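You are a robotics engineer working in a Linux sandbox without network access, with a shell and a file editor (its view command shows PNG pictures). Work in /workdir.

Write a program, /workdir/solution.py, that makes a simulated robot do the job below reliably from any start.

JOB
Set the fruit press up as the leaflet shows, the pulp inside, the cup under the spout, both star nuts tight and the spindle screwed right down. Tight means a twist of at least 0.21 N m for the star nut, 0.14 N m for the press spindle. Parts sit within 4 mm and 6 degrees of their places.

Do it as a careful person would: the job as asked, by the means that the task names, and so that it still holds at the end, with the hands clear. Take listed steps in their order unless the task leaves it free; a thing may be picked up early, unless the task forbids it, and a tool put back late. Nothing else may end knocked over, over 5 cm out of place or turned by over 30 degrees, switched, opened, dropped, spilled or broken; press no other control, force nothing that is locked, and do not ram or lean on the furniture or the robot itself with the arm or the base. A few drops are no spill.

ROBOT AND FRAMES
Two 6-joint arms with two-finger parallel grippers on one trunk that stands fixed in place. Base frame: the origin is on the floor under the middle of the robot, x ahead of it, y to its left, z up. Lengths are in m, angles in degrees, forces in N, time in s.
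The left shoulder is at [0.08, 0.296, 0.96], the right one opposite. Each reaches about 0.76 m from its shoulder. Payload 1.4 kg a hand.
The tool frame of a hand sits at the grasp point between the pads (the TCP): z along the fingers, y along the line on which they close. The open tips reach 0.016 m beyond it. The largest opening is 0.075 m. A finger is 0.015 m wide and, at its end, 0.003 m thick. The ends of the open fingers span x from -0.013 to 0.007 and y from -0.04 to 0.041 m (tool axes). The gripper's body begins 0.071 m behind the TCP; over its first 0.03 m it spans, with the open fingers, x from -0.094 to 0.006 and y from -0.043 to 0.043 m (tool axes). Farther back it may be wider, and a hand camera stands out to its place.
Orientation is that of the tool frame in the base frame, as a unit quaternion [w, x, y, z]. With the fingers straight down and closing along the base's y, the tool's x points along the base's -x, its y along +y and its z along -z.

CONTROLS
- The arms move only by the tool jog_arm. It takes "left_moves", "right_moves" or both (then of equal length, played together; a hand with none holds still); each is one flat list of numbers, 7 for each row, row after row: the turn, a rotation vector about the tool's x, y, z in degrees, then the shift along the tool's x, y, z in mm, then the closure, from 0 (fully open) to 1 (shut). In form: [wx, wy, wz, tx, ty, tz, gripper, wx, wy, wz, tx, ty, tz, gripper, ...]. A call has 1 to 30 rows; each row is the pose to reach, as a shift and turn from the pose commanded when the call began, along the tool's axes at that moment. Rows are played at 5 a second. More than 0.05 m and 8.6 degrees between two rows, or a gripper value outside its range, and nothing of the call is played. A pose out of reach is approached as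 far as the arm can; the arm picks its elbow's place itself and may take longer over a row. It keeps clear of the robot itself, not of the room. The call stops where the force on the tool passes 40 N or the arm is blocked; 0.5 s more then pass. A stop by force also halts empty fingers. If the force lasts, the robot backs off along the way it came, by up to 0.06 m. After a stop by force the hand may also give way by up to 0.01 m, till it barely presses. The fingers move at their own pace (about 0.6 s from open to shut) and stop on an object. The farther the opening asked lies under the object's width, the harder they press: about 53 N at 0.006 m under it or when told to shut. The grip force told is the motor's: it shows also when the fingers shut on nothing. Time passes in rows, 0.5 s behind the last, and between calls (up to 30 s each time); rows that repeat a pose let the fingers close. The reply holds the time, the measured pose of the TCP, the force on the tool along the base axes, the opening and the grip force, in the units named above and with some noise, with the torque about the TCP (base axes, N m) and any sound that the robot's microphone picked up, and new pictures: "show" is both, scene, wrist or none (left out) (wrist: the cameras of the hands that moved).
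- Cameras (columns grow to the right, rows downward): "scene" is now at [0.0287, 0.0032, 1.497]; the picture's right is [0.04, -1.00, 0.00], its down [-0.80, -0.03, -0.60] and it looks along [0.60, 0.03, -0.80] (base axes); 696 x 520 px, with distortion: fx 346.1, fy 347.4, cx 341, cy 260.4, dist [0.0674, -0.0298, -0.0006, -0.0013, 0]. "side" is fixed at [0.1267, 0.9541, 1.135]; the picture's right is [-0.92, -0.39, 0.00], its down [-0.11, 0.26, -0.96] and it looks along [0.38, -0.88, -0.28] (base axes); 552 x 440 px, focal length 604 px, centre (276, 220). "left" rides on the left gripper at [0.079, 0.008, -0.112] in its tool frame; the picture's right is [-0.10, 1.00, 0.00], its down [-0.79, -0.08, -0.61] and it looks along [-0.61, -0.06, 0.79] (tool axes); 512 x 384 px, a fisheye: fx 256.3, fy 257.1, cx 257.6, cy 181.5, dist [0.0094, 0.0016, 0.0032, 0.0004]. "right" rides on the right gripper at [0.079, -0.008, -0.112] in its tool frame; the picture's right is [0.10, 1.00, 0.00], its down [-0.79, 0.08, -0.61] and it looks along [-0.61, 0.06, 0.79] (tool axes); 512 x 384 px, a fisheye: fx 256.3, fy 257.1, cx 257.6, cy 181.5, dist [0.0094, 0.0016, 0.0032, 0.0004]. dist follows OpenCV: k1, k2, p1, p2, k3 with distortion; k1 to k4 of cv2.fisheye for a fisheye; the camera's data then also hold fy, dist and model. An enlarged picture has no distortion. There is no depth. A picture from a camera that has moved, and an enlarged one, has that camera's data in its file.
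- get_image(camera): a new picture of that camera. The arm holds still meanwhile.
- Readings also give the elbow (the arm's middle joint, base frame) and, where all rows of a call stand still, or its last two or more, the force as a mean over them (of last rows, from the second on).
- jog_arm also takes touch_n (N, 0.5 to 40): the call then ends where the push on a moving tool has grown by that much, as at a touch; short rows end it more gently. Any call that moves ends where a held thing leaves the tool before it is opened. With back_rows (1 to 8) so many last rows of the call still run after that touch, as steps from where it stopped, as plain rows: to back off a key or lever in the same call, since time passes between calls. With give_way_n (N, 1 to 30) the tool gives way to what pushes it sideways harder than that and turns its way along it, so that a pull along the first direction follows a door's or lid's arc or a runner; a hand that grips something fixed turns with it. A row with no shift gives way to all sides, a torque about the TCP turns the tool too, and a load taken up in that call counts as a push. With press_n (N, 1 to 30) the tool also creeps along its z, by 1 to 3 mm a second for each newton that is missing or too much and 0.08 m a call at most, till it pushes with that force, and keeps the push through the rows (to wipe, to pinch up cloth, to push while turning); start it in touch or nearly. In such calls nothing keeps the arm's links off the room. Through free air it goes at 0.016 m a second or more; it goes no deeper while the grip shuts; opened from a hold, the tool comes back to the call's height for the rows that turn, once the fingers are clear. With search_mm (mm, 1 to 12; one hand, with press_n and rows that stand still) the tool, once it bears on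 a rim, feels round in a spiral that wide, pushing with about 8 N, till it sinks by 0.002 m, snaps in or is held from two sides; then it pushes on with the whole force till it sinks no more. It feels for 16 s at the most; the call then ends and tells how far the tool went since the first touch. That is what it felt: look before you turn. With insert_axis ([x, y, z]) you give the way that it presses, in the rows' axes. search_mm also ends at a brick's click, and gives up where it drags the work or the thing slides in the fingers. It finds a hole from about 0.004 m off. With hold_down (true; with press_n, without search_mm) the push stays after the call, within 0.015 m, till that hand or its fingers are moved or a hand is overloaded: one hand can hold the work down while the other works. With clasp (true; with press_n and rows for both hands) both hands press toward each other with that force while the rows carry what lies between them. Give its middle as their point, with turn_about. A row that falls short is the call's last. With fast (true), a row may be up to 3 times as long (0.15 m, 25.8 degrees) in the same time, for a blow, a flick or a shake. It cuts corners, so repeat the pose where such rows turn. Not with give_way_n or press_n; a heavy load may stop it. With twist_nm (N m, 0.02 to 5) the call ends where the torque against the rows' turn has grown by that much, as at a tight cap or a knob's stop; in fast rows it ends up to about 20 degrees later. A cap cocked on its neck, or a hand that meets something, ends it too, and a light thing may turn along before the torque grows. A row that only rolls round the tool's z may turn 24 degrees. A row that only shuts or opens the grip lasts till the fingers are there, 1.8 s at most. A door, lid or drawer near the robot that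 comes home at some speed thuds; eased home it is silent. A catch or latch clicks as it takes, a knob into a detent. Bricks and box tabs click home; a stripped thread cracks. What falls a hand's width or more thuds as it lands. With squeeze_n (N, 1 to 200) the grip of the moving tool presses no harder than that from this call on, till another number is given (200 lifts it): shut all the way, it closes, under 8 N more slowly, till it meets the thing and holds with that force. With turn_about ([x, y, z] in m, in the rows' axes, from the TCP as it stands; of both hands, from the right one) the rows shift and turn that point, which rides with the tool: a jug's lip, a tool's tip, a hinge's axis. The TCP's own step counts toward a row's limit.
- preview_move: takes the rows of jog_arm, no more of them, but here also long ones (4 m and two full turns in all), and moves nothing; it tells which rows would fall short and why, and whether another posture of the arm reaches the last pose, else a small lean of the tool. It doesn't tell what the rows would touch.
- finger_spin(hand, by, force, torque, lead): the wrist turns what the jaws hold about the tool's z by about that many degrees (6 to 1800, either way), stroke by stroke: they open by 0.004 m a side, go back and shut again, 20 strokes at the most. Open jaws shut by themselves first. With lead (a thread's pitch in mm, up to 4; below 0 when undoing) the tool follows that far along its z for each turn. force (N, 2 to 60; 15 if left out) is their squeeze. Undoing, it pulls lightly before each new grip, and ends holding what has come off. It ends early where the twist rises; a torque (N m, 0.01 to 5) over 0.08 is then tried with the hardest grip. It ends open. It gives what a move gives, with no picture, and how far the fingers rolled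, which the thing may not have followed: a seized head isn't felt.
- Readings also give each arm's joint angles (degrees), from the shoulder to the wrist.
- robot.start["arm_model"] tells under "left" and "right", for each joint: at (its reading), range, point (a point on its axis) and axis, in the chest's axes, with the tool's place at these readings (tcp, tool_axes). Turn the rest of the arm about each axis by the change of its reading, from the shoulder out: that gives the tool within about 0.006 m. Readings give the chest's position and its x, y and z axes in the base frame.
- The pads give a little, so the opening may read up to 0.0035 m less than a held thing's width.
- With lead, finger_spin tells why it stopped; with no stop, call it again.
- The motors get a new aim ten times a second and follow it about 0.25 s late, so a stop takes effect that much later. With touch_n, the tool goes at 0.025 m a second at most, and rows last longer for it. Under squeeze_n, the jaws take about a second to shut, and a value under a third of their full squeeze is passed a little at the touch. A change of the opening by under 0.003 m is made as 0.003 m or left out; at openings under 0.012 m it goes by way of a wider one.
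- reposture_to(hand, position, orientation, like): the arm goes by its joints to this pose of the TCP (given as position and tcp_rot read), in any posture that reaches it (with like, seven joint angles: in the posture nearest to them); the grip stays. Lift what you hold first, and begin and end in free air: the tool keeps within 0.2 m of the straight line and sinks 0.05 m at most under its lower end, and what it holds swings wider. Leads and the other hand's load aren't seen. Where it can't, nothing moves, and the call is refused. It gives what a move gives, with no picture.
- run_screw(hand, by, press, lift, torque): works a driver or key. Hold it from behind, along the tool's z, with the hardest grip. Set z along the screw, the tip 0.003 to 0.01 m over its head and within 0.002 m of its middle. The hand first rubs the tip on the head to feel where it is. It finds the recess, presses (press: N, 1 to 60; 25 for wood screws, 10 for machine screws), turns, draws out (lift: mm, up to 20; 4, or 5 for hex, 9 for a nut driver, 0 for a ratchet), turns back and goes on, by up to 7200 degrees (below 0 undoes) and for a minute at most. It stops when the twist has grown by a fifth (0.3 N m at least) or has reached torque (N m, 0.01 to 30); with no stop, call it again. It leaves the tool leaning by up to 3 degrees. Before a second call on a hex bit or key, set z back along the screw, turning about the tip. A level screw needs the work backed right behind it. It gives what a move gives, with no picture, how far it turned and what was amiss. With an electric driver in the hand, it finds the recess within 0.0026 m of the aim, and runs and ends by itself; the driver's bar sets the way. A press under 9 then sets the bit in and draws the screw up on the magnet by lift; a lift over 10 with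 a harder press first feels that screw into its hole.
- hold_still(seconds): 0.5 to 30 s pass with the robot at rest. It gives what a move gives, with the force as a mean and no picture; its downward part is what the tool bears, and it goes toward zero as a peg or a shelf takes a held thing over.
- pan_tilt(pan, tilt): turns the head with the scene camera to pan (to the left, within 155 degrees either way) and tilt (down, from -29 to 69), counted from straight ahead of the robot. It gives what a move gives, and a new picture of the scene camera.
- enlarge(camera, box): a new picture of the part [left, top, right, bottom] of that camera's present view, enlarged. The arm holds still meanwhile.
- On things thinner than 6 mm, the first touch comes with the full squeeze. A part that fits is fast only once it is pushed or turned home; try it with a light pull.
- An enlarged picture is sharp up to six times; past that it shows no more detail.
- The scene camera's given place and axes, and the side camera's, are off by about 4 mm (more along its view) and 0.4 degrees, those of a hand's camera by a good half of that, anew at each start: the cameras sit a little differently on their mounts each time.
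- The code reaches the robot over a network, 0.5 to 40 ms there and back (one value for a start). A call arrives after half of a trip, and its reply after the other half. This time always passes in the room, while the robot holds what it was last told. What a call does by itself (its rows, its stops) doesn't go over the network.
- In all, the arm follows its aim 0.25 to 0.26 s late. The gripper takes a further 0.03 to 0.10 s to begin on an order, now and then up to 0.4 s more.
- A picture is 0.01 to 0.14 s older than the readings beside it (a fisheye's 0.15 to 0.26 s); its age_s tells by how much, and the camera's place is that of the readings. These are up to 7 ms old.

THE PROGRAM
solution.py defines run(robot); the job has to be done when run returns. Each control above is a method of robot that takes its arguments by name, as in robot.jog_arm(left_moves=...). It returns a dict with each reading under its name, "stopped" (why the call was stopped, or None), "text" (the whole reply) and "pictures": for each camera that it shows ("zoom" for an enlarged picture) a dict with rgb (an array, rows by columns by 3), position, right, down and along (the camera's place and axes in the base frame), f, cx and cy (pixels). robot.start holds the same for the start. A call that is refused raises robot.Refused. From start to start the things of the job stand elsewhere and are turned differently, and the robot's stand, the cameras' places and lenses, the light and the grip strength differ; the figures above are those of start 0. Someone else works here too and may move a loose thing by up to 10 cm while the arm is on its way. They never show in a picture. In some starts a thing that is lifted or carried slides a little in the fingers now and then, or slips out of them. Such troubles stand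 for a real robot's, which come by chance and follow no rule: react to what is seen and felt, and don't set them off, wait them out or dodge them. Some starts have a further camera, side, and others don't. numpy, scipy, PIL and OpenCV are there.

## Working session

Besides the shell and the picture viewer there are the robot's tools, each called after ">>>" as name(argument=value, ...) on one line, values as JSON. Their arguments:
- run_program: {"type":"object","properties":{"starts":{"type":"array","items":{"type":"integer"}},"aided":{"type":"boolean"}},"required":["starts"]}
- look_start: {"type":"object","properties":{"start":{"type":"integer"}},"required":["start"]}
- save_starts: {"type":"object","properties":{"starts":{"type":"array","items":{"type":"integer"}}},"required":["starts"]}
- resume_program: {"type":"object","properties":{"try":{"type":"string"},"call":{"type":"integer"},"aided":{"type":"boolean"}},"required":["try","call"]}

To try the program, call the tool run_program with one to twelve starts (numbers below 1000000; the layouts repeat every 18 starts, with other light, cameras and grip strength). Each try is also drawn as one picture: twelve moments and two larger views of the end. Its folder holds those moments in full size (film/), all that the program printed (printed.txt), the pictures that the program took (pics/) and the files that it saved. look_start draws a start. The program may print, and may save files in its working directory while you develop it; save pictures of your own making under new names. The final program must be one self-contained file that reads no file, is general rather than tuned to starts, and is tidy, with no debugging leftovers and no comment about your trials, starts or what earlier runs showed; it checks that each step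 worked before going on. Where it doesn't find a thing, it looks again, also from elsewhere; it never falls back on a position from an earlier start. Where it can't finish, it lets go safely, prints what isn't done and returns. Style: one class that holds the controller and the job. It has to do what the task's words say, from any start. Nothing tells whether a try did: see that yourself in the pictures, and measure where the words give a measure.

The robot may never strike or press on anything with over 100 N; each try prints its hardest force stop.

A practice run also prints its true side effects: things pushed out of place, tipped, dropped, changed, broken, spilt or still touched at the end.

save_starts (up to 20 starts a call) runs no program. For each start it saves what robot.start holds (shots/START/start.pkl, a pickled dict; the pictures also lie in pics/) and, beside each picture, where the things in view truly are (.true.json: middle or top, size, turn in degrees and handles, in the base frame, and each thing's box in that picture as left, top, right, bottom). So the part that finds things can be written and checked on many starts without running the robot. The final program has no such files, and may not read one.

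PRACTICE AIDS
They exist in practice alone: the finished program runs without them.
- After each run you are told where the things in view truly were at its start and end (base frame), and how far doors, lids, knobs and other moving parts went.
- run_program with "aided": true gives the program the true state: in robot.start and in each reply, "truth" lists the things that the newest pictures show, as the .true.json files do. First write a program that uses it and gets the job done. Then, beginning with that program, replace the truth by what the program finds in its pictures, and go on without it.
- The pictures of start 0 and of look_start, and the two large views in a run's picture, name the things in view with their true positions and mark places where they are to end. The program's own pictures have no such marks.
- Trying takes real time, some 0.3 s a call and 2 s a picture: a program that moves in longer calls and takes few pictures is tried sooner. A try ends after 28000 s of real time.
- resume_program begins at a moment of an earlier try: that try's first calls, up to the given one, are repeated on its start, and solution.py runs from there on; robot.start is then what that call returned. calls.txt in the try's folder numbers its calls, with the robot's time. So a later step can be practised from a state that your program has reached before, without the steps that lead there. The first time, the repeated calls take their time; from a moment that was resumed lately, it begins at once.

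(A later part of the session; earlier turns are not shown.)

```bash
cd /workdir; ls; wc -l src/*.py dev.py; cat build.sh
```

```text
__pycache__
build.sh
dev.py
dev2.py
devlib.py
old
pics
press.py
runs
shots
solution.py
src
start0
survey
tmp
  112 src/a_frames.py
  157 src/b_shapes.py
  108 src/b_z_arm.py
  176 src/c_parts.py
  245 src/d_pictures.py
  350 src/f_core.py
  143 src/g_see.py
  110 src/h_plan.py
  136 src/i_handle.py
   97 src/j_screw.py
   95 src/k_job.py
   93 dev.py
 1822 total
#!/bin/bash
cd /workdir; cat src/[a-z]_*.py > press.py
```

```bash
cd /workdir; cat src/a_frames.py src/b_shapes.py src/b_z_arm.py src/c_parts.py
```

```text
"""Sets up the fruit press as its leaflet shows.

The parts are found by colour and measured by fitting their edges to the pictures. The press base serves as
the landmark on which both arms and all cameras are calibrated. Grips and paths are chosen for reach and clearance.
"""
import functools
import itertools
import math

import cv2
import numpy as np
from scipy.spatial.transform import Rotation

MM = 0.001
UP = np.array([0.0, 0.0, 1.0])


# ---------------------------------------------------------------- frames

def frame(p=(0, 0, 0), R=None):
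    T = np.eye(4)
    T[:3, 3] = p
    if R is not None:
        T[:3, :3] = R
    return T


def rot(w):
    return cv2.Rodrigues(np.asarray(w, float))[0]


def rotvec(R):
    return Rotation.from_matrix(R[:3, :3]).as_rotvec()


def turns(axis, a):
    """Rotations by the angles a (radians) about one of the three axes."""
    R = np.zeros(np.shape(a) + (3, 3))
    i, j = (axis + 1) % 3, (axis + 2) % 3
    R[..., axis, axis] = 1
    R[..., i, i] = R[..., j, j] = np.cos(a)
    R[..., j, i] = np.sin(a)
    R[..., i, j] = -np.sin(a)
    return R


def spun(axis, deg):
    return frame(R=turns(axis, math.radians(deg)))


def flat(x, y, z, yaw=0.0):
    return frame((x, y, z)) @ spun(2, yaw)


def shift(x=0.0, y=0.0, z=0.0):
    """A frame shifted by so many millimetres."""
    return frame(np.array([x, y, z]) * MM)


def raised(T, mm):
    return shift(z=mm) @ T


def inv(T):
    return frame(-T[:3, :3].T @ T[:3, 3], T[:3, :3].T)


def apply(T, P):
    return np.asarray(P, float) @ T[:3, :3].T + T[:3, 3]


def nudged(T, x):
    """T shifted by x[:3] and turned about its own origin by x[3:], both in the outer axes."""
    return frame(T[:3, 3] + x[:3], rot(x[3:]) @ T[:3, :3])


def gap_to(A, B):
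    """The nudge that takes A to B."""
    return np.r_[B[:3, 3] - A[:3, 3], rotvec(B[:3, :3] @ A[:3, :3].T)]


def unit(v):
    v = np.asarray(v, float)
    return v / np.maximum(np.linalg.norm(v, axis=-1, keepdims=True), 1e-12)


def norm(v):
    return float(np.linalg.norm(v))


def heading(v):
    return math.degrees(math.atan2(v[1], v[0]))


def wrap(deg, period=360.0):
    return (deg + period / 2) % period - period / 2


def lean(T):
    return math.degrees(math.acos(min(1.0, max(-1.0, T[2, 2]))))


def spread(mm, deg):
    """A nudge from one value or three for the shift and for the turn."""
    return np.r_[np.ones(3) * mm * MM, np.radians(np.ones(3) * deg)]


def doubt(mm, deg, T=np.eye(4), lever=(0, 0, 0)):
    """The covariance of a nudge, from standard deviations along the axes of T, for a frame that lies lever from the pivot."""
    A = np.kron(np.eye(2), T[:3, :3]) * spread(mm, deg)
    A[:3] += np.cross(A[3:].T, lever).T
    return A @ A.T


# ---------------------------------------------------------------- shapes (drawn in mm)

ANY, LIGHT, RED, DARK, WOOD, BROWN, GREY = range(7)
TINTS = np.array([[0, 0, 0], [.6, .2, .2], [1, -.5, -.5], [-.33, -.33, -.33], [.1, .9, -1], [-.2, -.4, -.4], [-.5, -.3, -.1]],
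                 np.float32)
# How far a colour seen (column) stands for the colour expected (row).
LIKENESS = np.eye(7)
LIKENESS[BROWN, [WOOD, DARK]], LIKENESS[WOOD, BROWN], LIKENESS[DARK, GREY], LIKENESS[GREY, DARK] = 0.6, 0.5, 0.3, 0.3


def edge_rows(P, tangent, side, tint, faces=None):
    """Edge samples: place, tangent, the side with more of the tint, the tint, and two face normals.

    An edge with face normals counts only where it is an outline, with just one of the two faces in view.
    """
    columns = (np.asarray(P) * MM, tangent, side, [tint]) + (faces or (np.zeros(3), np.zeros(3)))
    return np.hstack([np.broadcast_to(c, (len(P), np.shape(c)[-1])) for c in columns])


def line(a, b, side, tint, faces=None, step=4.0):
    a, b = np.array(a, float), np.array(b, float)
    n = max(2, round(norm(b - a) / step))
    return edge_rows(a + (b - a) * ((np.arange(n) + 0.5) / n)[:, None], unit(b - a), unit(side), tint, faces)


def sides(corners, z):
    """Ends and outward normal of each side of a level polygon whose corners run anticlockwise."""
    C = np.c_[np.array(corners, float), np.full(len(corners), z)]
    return [(a, b, np.cross(unit(b - a), UP)) for a, b in zip(C, np.roll(C, -1, 0))]


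def outline(corners, z, tint, inward=1, trim=1.5):
    return np.vstack([line(a + trim * unit(b - a), b - trim * unit(b - a), -inward * n, tint) for a, b, n in sides(corners, z)])


def slab(corners, z0, z1, tint, trim=1.5, step=4.0):
    """The outline edges of an upright prism."""
    out = []
    for z, cap in ((z0, -UP), (z1, UP)):
        out += [line(a + trim * unit(b - a), b - trim * unit(b - a), -n - cap, tint, (n, cap), step) for a, b, n in sides(corners, z)]
    walls = sides(corners, z0)
    if z1 - z0 > 4 * trim:
        out += [line(b + trim * UP, b + (z1 - z0 - trim) * UP, -n - m, tint, (n, m), step)
                for (_, b, n), (_, _, m) in zip(walls, walls[1:] + walls[:1])]
    return np.vstack(out)


def around(r, z, at=(0, 0), n=12):
    a = np.arange(n) * 2 * math.pi / n
    return np.c_[at[0] + r * np.cos(a), at[1] + r * np.sin(a), np.full(n, z)]


def circle(r, z, tint, side=(-1, 0), at=(0, 0), cap=0):
    """A level circle; side is (outward, upward). With cap it is a cylinder's upper (1) or lower (-1) outline."""
    n = int(np.clip(1.6 * r, 24, 90))
    out = around(1, 0, n=n)
    if cap:
        return edge_rows(around(r, z, at, n), np.cross(UP, out), -out - cap * UP, tint, (out, cap * UP))
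    return edge_rows(around(r, z, at, n), np.cross(UP, out), out * side[0] + UP * side[1], tint)


def oblong(x0, x1, y0, y1):
    return [(x0, y0), (x1, y0), (x1, y1), (x0, y1)]


def decagon(apothem):
    return around(apothem / math.cos(math.pi / 10), 0, n=10)[:, :2]


def points(xs, ys, zs):
    return np.array(list(itertools.product(xs, ys, zs)), float)


def tube(r, z0, z1, bore=0.0, at=(0, 0)):
    return "tube", np.array([at[0], at[1], bore, r, z0, z1]) * MM


def prism(corners, z0, z1):
    walls = [np.r_[n, n @ a * MM] for a, _, n in sides(corners, 0)]
    return "hull", np.vstack(walls + [[0, 0, 1, z1 * MM], [0, 0, -1, -z0 * MM]])


def shape(edges=(), barrels=(), solids=(), inside=(), outside=(), period=0, radius=0, rough=0.6):
    """A thing's model.

    barrels are upright cylinders (x, y, r, z0, z1, tint), whose outlines depend on the view; inside lists
    (colour, points) that the thing covers and outside points just clear of it; period is the turn after which it
    looks the same (0 if it is round), radius bounds it from its origin and rough tells how far it may miss the thing.
    """
    return {"edges": np.vstack([np.zeros((0, 16)), *edges]), "barrels": list(barrels), "solids": list(solids),
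            "inside": [(c, np.vstack(P) * MM) for c, *P in inside], "outside": np.vstack([np.zeros((0, 3)), *outside]) * MM,
            "period": period, "radius": radius * MM, "rough": rough * MM}


def joined(model, parts):
    """The model with the edges and solids of parts (model, frame) that sit level on it."""
    edges, solids = [model["edges"]], list(model["solids"])
    for part, T in parts:
        E = part["edges"].copy()
        for first in (0, 3, 6, 10, 13):
            E[:, first:first + 3] = E[:, first:first + 3] @ T[:3, :3].T + T[:3, 3] * (first == 0)
        edges.append(E)
        for kind, s in part["solids"]:
            if kind == "hull":
                solids.append((kind, np.c_[s[:, :3] @ T[:3, :3].T, s[:, 3] + s[:, :3] @ T[:3, :3].T @ T[:3, 3]]))
            else:
                solids.append((kind, np.r_[apply(T, [*s[:2], 0])[:2], s[2:4], s[4:] + T[2, 3]]))
    return dict(model, edges=np.vstack(edges), solids=solids)


def edges_from(model, eye):
    out = [model["edges"]]
    for x, y, r, z0, z1, tint in model["barrels"]:
        d = eye[:2] / MM - (x, y)
        half = math.degrees(math.acos(min(1.0, r / max(norm(d), 1e-6))))
        for s in (1, -1):
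            e = spun(2, heading(d) + s * half)[:3, 0]
            out.append(line(e * r + [x, y, z0], e * r + [x, y, z1], -e, tint, step=3))
    return np.vstack(out)


def hidden(solids, P, eye, skin=0.4 * MM):
    """Which of the points P lie behind one of the solids, each shrunk by skin, as seen from eye."""
    D = eye - P
    out = np.zeros(len(P), bool)
    for kind, s in solids:
        if kind == "hull":
            rate = D @ s[:, :3].T
            t = (s[:, 3] - skin - P @ s[:, :3].T) / np.where(np.abs(rate) < 1e-9, 1e-9, rate)
            enter = np.where(rate <= -1e-9, t, 0).max(1).clip(0)
            out |= enter < np.where(rate > -1e-9, t, 1).min(1).clip(None, 1)
        else:
            dz = np.where(np.abs(D[:, 2]) < 1e-9, 1e-9, D[:, 2])
            ta, tb = (s[4] + skin - P[:, 2]) / dz, (s[5] - skin - P[:, 2]) / dz
            t0, t1 = np.minimum(ta, tb).clip(0), np.maximum(ta, tb).clip(None, 1)
            q, d = P[:, :2] - s[:2], D[:, :2]
            tm = np.clip(-(q * d).sum(1) / ((d * d).sum(1) + 1e-12), t0, np.maximum(t0, t1))
            r0, r1, rm = (np.hypot(*(q + d * t[:, None]).T) for t in (t0, t1, tm))
            out |= (t0 < t1) & (rm < s[3] - skin) & (np.maximum(r0, r1) > s[2] + skin)
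    return out


def distance(solids, P):
    """Distance from the points P to the nearest of the solids, negative inside."""
    out = np.full(len(P), np.inf)
    for kind, s in solids:
        if kind == "hull":
            d = (P @ s[:, :3].T - s[:, 3]).max(1)
        else:
            r = np.hypot(P[:, 0] - s[0], P[:, 1] - s[1])
            across = np.maximum(r - s[3], s[2] - r) if s[2] else r - s[3]
            along = np.maximum(s[4] - P[:, 2], P[:, 2] - s[5])
            d = np.hypot(across.clip(0), along.clip(0)) + np.maximum(across, along).clip(None, 0)
        out = np.minimum(out, d)
    return out


# ---------------------------------------------------------------- arm geometry

HANDS = ("left", "right")
SIDE = {"left": 1, "right": -1}
UPPER_ARM, FOREARM, WRIST = 0.264, math.hypot(0.245, 0.06), 0.074
FOREARM_KINK = math.atan2(0.06, 0.245)
TCP_FROM_WRIST = np.array([0.044, 0.0, 0.1663])
TOOL_AXES = np.array([[0.0, 0, 1], [0, 1, 0], [-1, 0, 0]])
JOINT_LOW = np.radians([-148, -88, 22, -88, -88, -118])
JOINT_HIGH = np.radians([148, 118, 175, 88, 88, 118])
JOINT_STIFFNESS = np.array([80.0, 80, 80, 10, 10, 10])
JOINT_FRICTION = np.radians([0.28, 1.15, 0.95, 0.75, 0.75, 0.58])
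JOINT_SCATTER = np.radians([0.08, 0.2, 0.25, 0.2, 0.13, 0.13])


def chain(shoulder, q):
    """Tool frames for joint angles q (..., 6), with a point on each joint's axis and its direction."""
    q = np.asarray(q, float)
    R1 = turns(2, q[..., 0])
    fore = q[..., 1] + q[..., 2] - math.pi / 2
    R4 = R1 @ turns(1, fore + q[..., 3])
    R5 = R4 @ turns(2, q[..., 4])
    p2 = shoulder + 0.02 * R1[..., 0]
    p3 = p2 + UPPER_ARM * (R1 @ turns(1, q[..., 1]))[..., 2]
    p4 = p3 + FOREARM * (R1 @ turns(1, fore - FOREARM_KINK))[..., 0]
    p5 = p4 + WRIST * R4[..., 0]
    T = np.zeros(q.shape[:-1] + (4, 4))
    T[..., :3, :3] = R5 @ turns(0, q[..., 5]) @ TOOL_AXES
    T[..., :3, 3] = p5 + T[..., :3, :3] @ TCP_FROM_WRIST
    T[..., 3, 3] = 1
    points = np.stack([p2 * 0 + shoulder, p2, p3, p4, p5, p5], -2)
    return T, points, np.stack([R1[..., 2], R1[..., 1], R1[..., 1], R1[..., 1], R4[..., 2], R5[..., 0]], -2)


def joints_for(shoulder, T):
    """Joint angles that bring the tool to the frames T (..., 4, 4); a frame out of reach straightens the elbow."""
    w = T[..., :3, 3] - T[..., :3, :3] @ TCP_FROM_WRIST - shoulder
    q1 = np.arctan2(w[..., 1], w[..., 0])
    M = turns(2, -q1) @ T[..., :3, :3] @ TOOL_AXES.T
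    pitch = np.arctan2(-M[..., 2, 0], M[..., 0, 0])
    r = np.hypot(w[..., 0], w[..., 1]) - 0.02 - WRIST * np.cos(pitch)
    z = w[..., 2] + WRIST * np.sin(pitch)
    bend = np.arccos(np.clip((r * r + z * z - UPPER_ARM ** 2 - FOREARM ** 2) / (2 * UPPER_ARM * FOREARM), -1, 1))
    q2 = np.arctan2(r, z) - np.arctan2(FOREARM * np.sin(bend), UPPER_ARM + FOREARM * np.cos(bend))
    q3 = bend + FOREARM_KINK
    q4 = (pitch - q2 - q3 + 1.5 * math.pi) % (2 * math.pi) - math.pi
    return np.stack([q1, q2, q3, q4, np.arcsin(M[..., 1, 0].clip(-1, 1)), np.arctan2(-M[..., 1, 2], M[..., 1, 1])], -1)


def joint_room(q):
    """Degrees left to the nearest joint limit."""
    return np.degrees(np.minimum(q - JOINT_LOW, JOINT_HIGH - q).min(-1))


def hand_frame(p, yaw, tilt=0.0):
    """The tool at p with level jaws, its fingers tilted from straight down toward the heading yaw."""
    return frame(p) @ spun(2, yaw) @ spun(1, 180 - tilt)


def jacobian(shoulder, q, point):
    """How a point that rides with the tool is nudged by each joint."""
    _, P, axes = chain(shoulder, q)
    return np.vstack([np.cross(axes, point - P).T, axes.T])


# ---------------------------------------------------------------- the gripper (tool frame, mm)

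FULL_OPENING = 75.0
# Along a finger: z, the x of its two edges, its thickness.
FINGER = np.array([[16, -8, 4, 3], [8, -13, 6, 5], [0, -17, 6, 7.5], [-20, -30, 6, 15], [-40, -46, 6, 23], [-58, -70, 6, 27], [-71, -94, 6, 27]])


@functools.lru_cache(maxsize=None)
def hand_spheres(side, opening):
    """Spheres (x, y, z, radius) in metres that cover the hand; those away from the fingertips include a margin."""
    out = []
    for z in (16, 12, 8, 4, 0, -5, -10, -16, -23, -31, -40, -49, -58, -66):
        x0, x1, thickness = (np.interp(-z, -FINGER[:, 0], FINGER[:, k]) for k in (1, 2, 3))
        r = min(thickness / 2, 7.0)
        for x in np.linspace(x0 + r, x1 - r, math.ceil((x1 - x0) / (1.2 * r + 2))):
            out += [(x, s * (opening / 2 + y), z, r + max(0, -z - 30) / 12) for s in (1, -1) for y in {r, thickness - r}]
    out += [(x, y, -81, 16) for x in np.linspace(-83, -5, 6) for y in np.linspace(-32, 32, 5)]
    out += [(-44, 0, z, 36) for z in (-115, -140, -165)] + [(-80, 0, -112, 20)]
    out += [(x, 8 * side, -122, 11) for x in range(0, 80, 12)] + [(86, 8 * side, -121, 19)]
    return np.array(out) * MM


def hand_solids(opening):
    """The fingers and the gripper's body, as they hide things from a camera."""
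    solids = [prism(oblong(-94, 6, -70, 70), -190, -62)]
    for s, (near, far) in itertools.product((1, -1), ((0, 2), (2, 4), (4, 6))):
        (z0, x0, _, t0), (z1, x1, _, t1) = FINGER[near], FINGER[far]
        back, outer = unit([z1 - z0, 0, x0 - x1]), unit([0, s * (z0 - z1), t1 - t0])
        planes = [[0, 0, 1, z0], [0, 0, -1, -z1], [1, 0, 0, 6], [0, -s, 0, -opening / 2], [*back, back @ [x0, 0, z0]],
                  [*outer, outer @ [0, s * (opening / 2 + t0), z0]]]
        solids.append(("hull", np.array(planes) * [1, 1, 1, MM]))
    return solids


def arm_spheres(shoulder, Q, spheres):
    """For each posture in Q the centres of the hand's spheres, the wrist's and the forearm's, and their radii."""
    T, P, axes = chain(shoulder, Q)
    links = [P[:, 4] + 0.07 * axes[:, 4], P[:, 4] + 0.035 * axes[:, 4], (P[:, 3] + P[:, 4]) / 2]
    links += [P[:, 3] + t * (P[:, 2] - P[:, 3]) for t in (0, 0.2, 0.4)]
    centres = np.einsum("qij,nj->qni", T[:, :3, :3], spheres[:, :3]) + T[:, None, :3, 3]
    return np.concatenate([centres, np.stack(links, 1)], 1), np.r_[spheres[:, 3], np.full(len(links), 0.05)]


# ---------------------------------------------------------------- the parts (mm)

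POST_Y, POST_SHOULDER, STUD_TOP = 86.4, 168.0, 197.0
RING_TOP, SLOT_RADIUS, WELL_FLOOR = 69.3, 50.7, 52.0
STAVE_WIDTH, STAVE_THICKNESS, STAVE_LENGTH = 24.0, 9.0, 90.0
RACK_POCKETS = [shift(x, y, 6) for y in (-26, 26) for x in (-72, -36, 0, 36, 72)]
RACK_TOP, BLOCK_TOP = 25.0, 48.0
SPINDLE_THREAD, SPINDLE_COLLAR, KNOB_BOTTOM, KNOB_TOP, KNOB_RADIUS = 45.0, 57.0, 70.0, 83.0, 26.0


def base_shape():
    foot = [(-74, -60), (-46, -104), (46, -104), (134, -34), (134, 34), (46, 104), (-46, 104), (-74, 60)]
    edges = [slab(foot, 0, 4.6, RED, 6, 6), circle(72, 64.7, ANY)[3:-2], circle(68, 64.7, LIGHT, (1, 0))[3:-2],
             circle(72, 47.3, LIGHT, (0, 1))[3:-2], outline(decagon(42.4), RING_TOP, LIGHT, -1, 2),
             outline(decagon(59.6), RING_TOP, LIGHT, 1, 2), outline(oblong(71.3, 74.3, -16, 16), 12.9, LIGHT, 1, 1)]
    edges += [outline(np.array(oblong(46, 55.5, -12.4, 12.4)) @ spun(2, 18 + 36 * k)[:2, :2].T, RING_TOP, LIGHT, -1, 2)
              for k in range(10)]
    solids = [prism(foot, 0, 4.6), tube(72, 47.3, WELL_FLOOR), tube(72, 47.3, 64.7, 68), tube(59.6, 47.3, RING_TOP, 44),
              prism(oblong(60, 90, -10, 10), 47.3, 63), tube(24, 0, 47.3)]
    barrels = []
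    for s in (1, -1):
        at, rail = (0, s * POST_Y), oblong(84, 124, s * 29 - 2, s * 29 + 2)
        edges += [circle(7, POST_SHOULDER, ANY, at=at)[::2], circle(3.3, STUD_TOP, ANY, at=at)[::2], outline(rail, 12.9, LIGHT, 1, 1)]
        barrels += [(*at, 7, 120, 160, ANY), (*at, 4, 176, 192, ANY)]
        solids += [tube(7, 0, POST_SHOULDER, 0, at), tube(4, 0, STUD_TOP, 0, at), tube(11, 0, 20, 0, at), prism(rail, 0, 12.9)]
    rim = np.vstack([np.linspace(a, b, 5)[:-1] for a, b, _ in sides(foot, 3)])
    return shape(edges, barrels, solids, [(RED, around(64, 62), rim * [0.92, 0.92, 1])], [rim * [1.09, 1.09, 1]], 360, 220)


def stave_shape():
    section = oblong(-STAVE_WIDTH / 2, STAVE_WIDTH / 2, -STAVE_THICKNESS / 2, STAVE_THICKNESS / 2)
    edges = slab(section, 0, STAVE_LENGTH, WOOD, 2.5, 2.5)
    ends = np.abs(edges[:, 5]) < 0.5
    edges[ends, :3] -= 0.9 * MM * edges[ends, 10:13]
    return shape([edges, outline(oblong(-11, 11, -3.6, 3.6), STAVE_LENGTH, ANY, trim=1)], [], [prism(section, 0, STAVE_LENGTH)],
                 [(WOOD, points([0, -8, 8], [0], [45, 8, 26, 64, 82]))],
                 [points([-19, 19], [0], [15, 45, 75]), points([0], [0], [-8, 98])], 180, 92)


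def rack_shape(filled):
    """The rack with a stave in each of the pockets listed."""
    body, stave = oblong(-96.2, 96.2, -46, 46), stave_shape()
    edges, solids = [slab(body, 0, RACK_TOP, BROWN, 3, 5)], [prism(body, 0, RACK_TOP)]
    inside = [(BROWN, points([-90, 90], [0, -38, 38], [20]), points([-54, -18, 18, 54], [-40, 40], [20]))]
    for k in filled:
        x, y, z = RACK_POCKETS[k][:3, 3] / MM
        edges.append(stave["edges"][(stave["edges"][:, 2] > 0.08) | (stave["edges"][:, 2] > 0.02) & (np.arange(len(stave["edges"])) % 3 == 0)] + np.r_[RACK_POCKETS[k][:3, 3], np.zeros(13)])
        solids.append(prism(oblong(x - 12, x + 12, y - 4.5, y + 4.5), z, z + STAVE_LENGTH))
        inside.append((WOOD, points([x], [y], [55, 88])))
    return shape(edges, [], solids, inside, [points([-110, 110], [-30, 0, 30], [12]), points([-70, 0, 70], [-58, 58], [12])], 360, 150)


def spindle_shape():
    middle, neck = (KNOB_BOTTOM + KNOB_TOP) / 2, SPINDLE_COLLAR + 5
    return shape([circle(KNOB_RADIUS, KNOB_TOP - 0.5, DARK, cap=1), circle(KNOB_RADIUS, KNOB_BOTTOM + 0.5, DARK, cap=-1),
                  circle(2.5, 0, ANY, cap=-1)[::3], circle(10, SPINDLE_COLLAR, ANY, cap=-1), circle(10, neck, ANY)],
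                 [(0, 0, KNOB_RADIUS, KNOB_BOTTOM + 2, KNOB_TOP - 2, DARK), (0, 0, 4.9, 4, SPINDLE_THREAD - 2, ANY),
                  (0, 0, 9, neck + 1, KNOB_BOTTOM - 1, DARK)],
                 [tube(4.9, 0, SPINDLE_COLLAR), tube(9.3, SPINDLE_COLLAR, KNOB_BOTTOM), tube(KNOB_RADIUS, KNOB_BOTTOM, KNOB_TOP)],
                 [(DARK, points([0], [0], [middle]), around(20, KNOB_BOTTOM + 3), around(20, KNOB_TOP - 3)),
                  (GREY, points([0], [0], [6, 16, 26, 36, 46]))],
                 [points([0], [-34, 34], [middle]), points([0], [-26, 26], [KNOB_BOTTOM - 14, KNOB_TOP + 12])], 0, 88, 1.4)


def beam_shape():
    bar = oblong(-102, 102, -15, 15)
    edges = [slab(bar, 0, 16, RED, 5), circle(12, 24, WOOD), circle(6.1, 24, WOOD, (1, 0))]
    edges += [circle(4.4, 16, LIGHT, (1, 0), (s * POST_Y, 0)) for s in (1, -1)]
    return shape(edges, [], [prism(bar, 0, 16), tube(12, 0, 24)],
                 [(RED, points([-30, 30, -60, 60, -96, 96], [-10, 10], [14])), (WOOD, around(9, 24, n=4))],
                 [points([-80, -30, 30, 80], [-26, 26], [8]), points([-113, 113], [-8, 8], [8])], 180, 106)


def block_shape():
    body = oblong(-28, 28, -28, 28)
    return shape([slab(body, 0, BLOCK_TOP, BROWN), circle(6.4, BLOCK_TOP, LIGHT, (1, 0))], [], [prism(body, 0, BLOCK_TOP)],
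                 [(BROWN, points([-22, 22], [-22, 22], [BLOCK_TOP - 3, 4]), around(14, BLOCK_TOP, n=4))], [around(48, 26)], 90, 68)


SHAPES = {
    "base": base_shape(), "stave": stave_shape(), "spindle": spindle_shape(), "beam": beam_shape(), "block": block_shape(),
    "rack": rack_shape([]),
    "strainer": shape([circle(40.9, 18, ANY), circle(37.8, 18, ANY), circle(41.4, 0, ANY, cap=-1), circle(32, 4, ANY)], [],
                      [tube(41.5, 0, 18, 37.5), tube(41.5, 0, 4)],
                      [(GREY, around(12, 4, n=6), around(26, 5), around(37, 12))], [around(53, 9)], 0, 46),
    "parcel": shape([circle(27.3, 54, WOOD, cap=1), circle(26, 0, WOOD, cap=-1)], [(0, 0, 29.3, 14, 44, WOOD)], [tube(29.5, 0, 54)],
                    [(WOOD, points([0], [0], [54, 42]), around(23, 52), around(23, 4))], [around(50, 27)], 0, 62, 2.0),
    "hoop": shape([circle(62.5, 16, ANY), circle(47, 16, ANY), circle(62.5, 0, GREY, cap=-1), circle(47, 12.5, ANY)], [],
                  [tube(62.5, 0, 16, 58.5), tube(62.5, 12.5, 16, 47)],
                  [(GREY, around(52, 16, n=18), around(59, 16, n=18))], [around(25, 8), around(74, 8)], 0, 66),
    "plate": shape([circle(44.5, 13, WOOD, cap=1), circle(44.5, 0, WOOD, cap=-1), circle(12.8, 34, ANY), circle(8.7, 34, ANY),
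                    circle(12.8, 13, DARK, cap=-1)], [(0, 0, 12.8, 15, 32, DARK)], [tube(44.5, 0, 13), tube(12.8, 0, 34)],
                   [(WOOD, around(39, 12, n=16)), (DARK, around(6, 30, n=6))], [around(55, 6)], 0, 48),
    "cup": shape([circle(25, 40, ANY), circle(22.4, 40, LIGHT, (1, 0)), circle(25, 0, ANY, cap=-1)], [(0, 0, 25, 4, 36, ANY)],
                 [tube(25, 0, 40, 22.4), tube(25, 0, 3)],
                 [(GREY, points([0], [0], [40]), around(9, 40, n=6), around(18, 40))], [around(44, 20)], 0, 48),
    "nut": shape([circle(14.6, 15.2, DARK, cap=1), circle(14.4, 4.5, DARK, cap=-1), circle(11.3, 0, DARK, cap=-1)],
                 [(0, 0, 14.4, 5.5, 14.5, DARK)], [tube(14.5, 4.5, 15.2), tube(11.3, 0, 16.5)],
                 [(DARK, points([0], [0], [10]), around(11.5, 10, n=12))], [around(24, 9), around(31, 9)], 0, 23),
}


def kind_of(name):
    return name.rstrip("0123456789")


def lying_spindle():
    """The spindle's frame when it rests on its tip and, at the origin, on its knob's rim; the tip is toward x."""
    slope = math.degrees(math.atan2(KNOB_RADIUS - 4.9, KNOB_BOTTOM - 3))
    return spun(1, slope - 90) @ shift(KNOB_RADIUS, 0, -KNOB_BOTTOM)


# ---------------------------------------------------------------- how the parts are held and where they go

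PAD = np.array([-2.0, 0.0, 10.0])


def grips(point, yaws, tilts, width, opening, cost=0.0):
    """Ways to hold a thing with the pads' ends at a point of it: the tool's frame in the thing's, and the jaws' widths."""
    return [{"pose": hand_frame(np.array(point) * MM, yaw, tilt) @ shift(*-PAD), "width": width, "opening": opening,
             "cost": cost + (tilt / 100) ** 2} for yaw in yaws for tilt in tilts]


def wall_grips(radius, z, tilts, width, opening, cost=0.0):
    return [g for s in (1, -1) for g in grips((0, s * radius, z), [0], tilts, width, opening, cost)]


TILTS = range(-24, 73, 6)
GRIPS = {
    "strainer": wall_grips(38, 15, TILTS, 7.5, 20),
    "parcel": grips((0, 0, 34), [0], TILTS, 59, 75),
    "stave": (grips((0, 0, 72), [0], TILTS, 9, 19) + grips((0, 0, 79), [0], TILTS, 9, 17, 0.3)
              + grips((0, 0, 76), [90], TILTS, 24, 30, 0.3) + grips((0, 0, 86), [90], TILTS, 24, 30, 0.7)),
    "hoop": wall_grips(54.7, 13, TILTS, 15.5, 28),
    "plate": grips((0, 0, 24), [0], TILTS, 25.5, 40),
    "beam": (grips((0, 0, 10.5), [0], TILTS, 30, 46) + [g for x in (25, -25) for g in grips((x, 0, 10.5), [0], TILTS, 30, 46, 0.3)]
             + grips((0, 0, 26), [60, 90, 120], TILTS, 24, 38, 1.5)),
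    "nut": grips((0, 0, 12.5), [0], TILTS, 29, 45),
    "spindle": (grips((0, 0, 75), [0], range(-24, 127, 6), 52, 68)
                + [dict(g, pose=g["pose"] @ spun(2, a), cost=1.2) for g in grips((-17, 0, 76.5), [0], [90], 13, 28) for a in (90, -90)]),
    "cup": grips((0, 0, 28), [0], TILTS, 50, 64) + wall_grips(23.7, 35, TILTS, 2.6, 15, 0.5),
}
SQUEEZE = {"parcel": 6, "cup": 15, "strainer": 25}
WEIGHT = {"beam": 1.5, "parcel": 1.2, "spindle": 0.8, "hoop": 0.8}


def seat(pose, entry, play, approaches, drops=(0,)):
    """A part's place on the base.

    entry is the height over it where the part meets its guide, and play the room that it has there. It comes by one
    of the approaches, each a list of shifts from its place, and may be let go at one of the heights drops.
    """
    return {"pose": pose, "entry": entry, "play": play, "approaches": approaches, "drops": drops}


def from_above(height):
    return [[(0, 0, height)]]


SLOT_FLOOR, PULP_FLOOR, BUSH_TOP = WELL_FLOOR, WELL_FLOOR + 3, POST_SHOULDER + 24
SLOTS = [seat(spun(2, 36 * k - 72) @ shift(0, SLOT_RADIUS, SLOT_FLOOR), RING_TOP - SLOT_FLOOR, 0.6, [[(0, 28, 36), (0, 0, 27)], [(0, 0, 100)]], (0, 6, 11))
         for k in range(10)]
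STUDS = [seat(shift(0, s * POST_Y, STUD_TOP - 6), 6, 0.7, from_above(25)) for s in (1, -1)]
SEATS = {
    "strainer": seat(shift(z=WELL_FLOOR), RING_TOP - WELL_FLOOR, 0.6, from_above(35), (0, 4, 7, 10)),
    "parcel": seat(shift(z=PULP_FLOOR), 15, 1.2, from_above(35)),
    "hoop": seat(shift(z=SLOT_FLOOR + STAVE_LENGTH - 12.5), 12.5, 0.7, from_above(30), (0, 4, 7)),
    "plate": seat(shift(z=PULP_FLOOR + 54), SLOT_FLOOR + STAVE_LENGTH + 3.5 - PULP_FLOOR - 54, 0.7, from_above(54), (0, 6)),
    "beam": seat(shift(z=POST_SHOULDER) @ spun(2, 90), STUD_TOP - POST_SHOULDER, 0.5, from_above(44), (0, 8)),
    "spindle": seat(shift(z=BUSH_TOP - SPINDLE_THREAD), SPINDLE_THREAD, 0.7, from_above(62), (0, 10)),
    "cup": seat(shift(100.5, 0, 4.6), 0, 1.0, [[(28, 0, 30), (24, 0, 1.5)]]),
}
# The height at which a screwed part is right down, its pitch, and the twist that it is given (N m).
THREADS = {"nut": (POST_SHOULDER + 16, 1.25, 0.36), "spindle": (BUSH_TOP - SPINDLE_COLLAR, 1.5, 0.27)}
```

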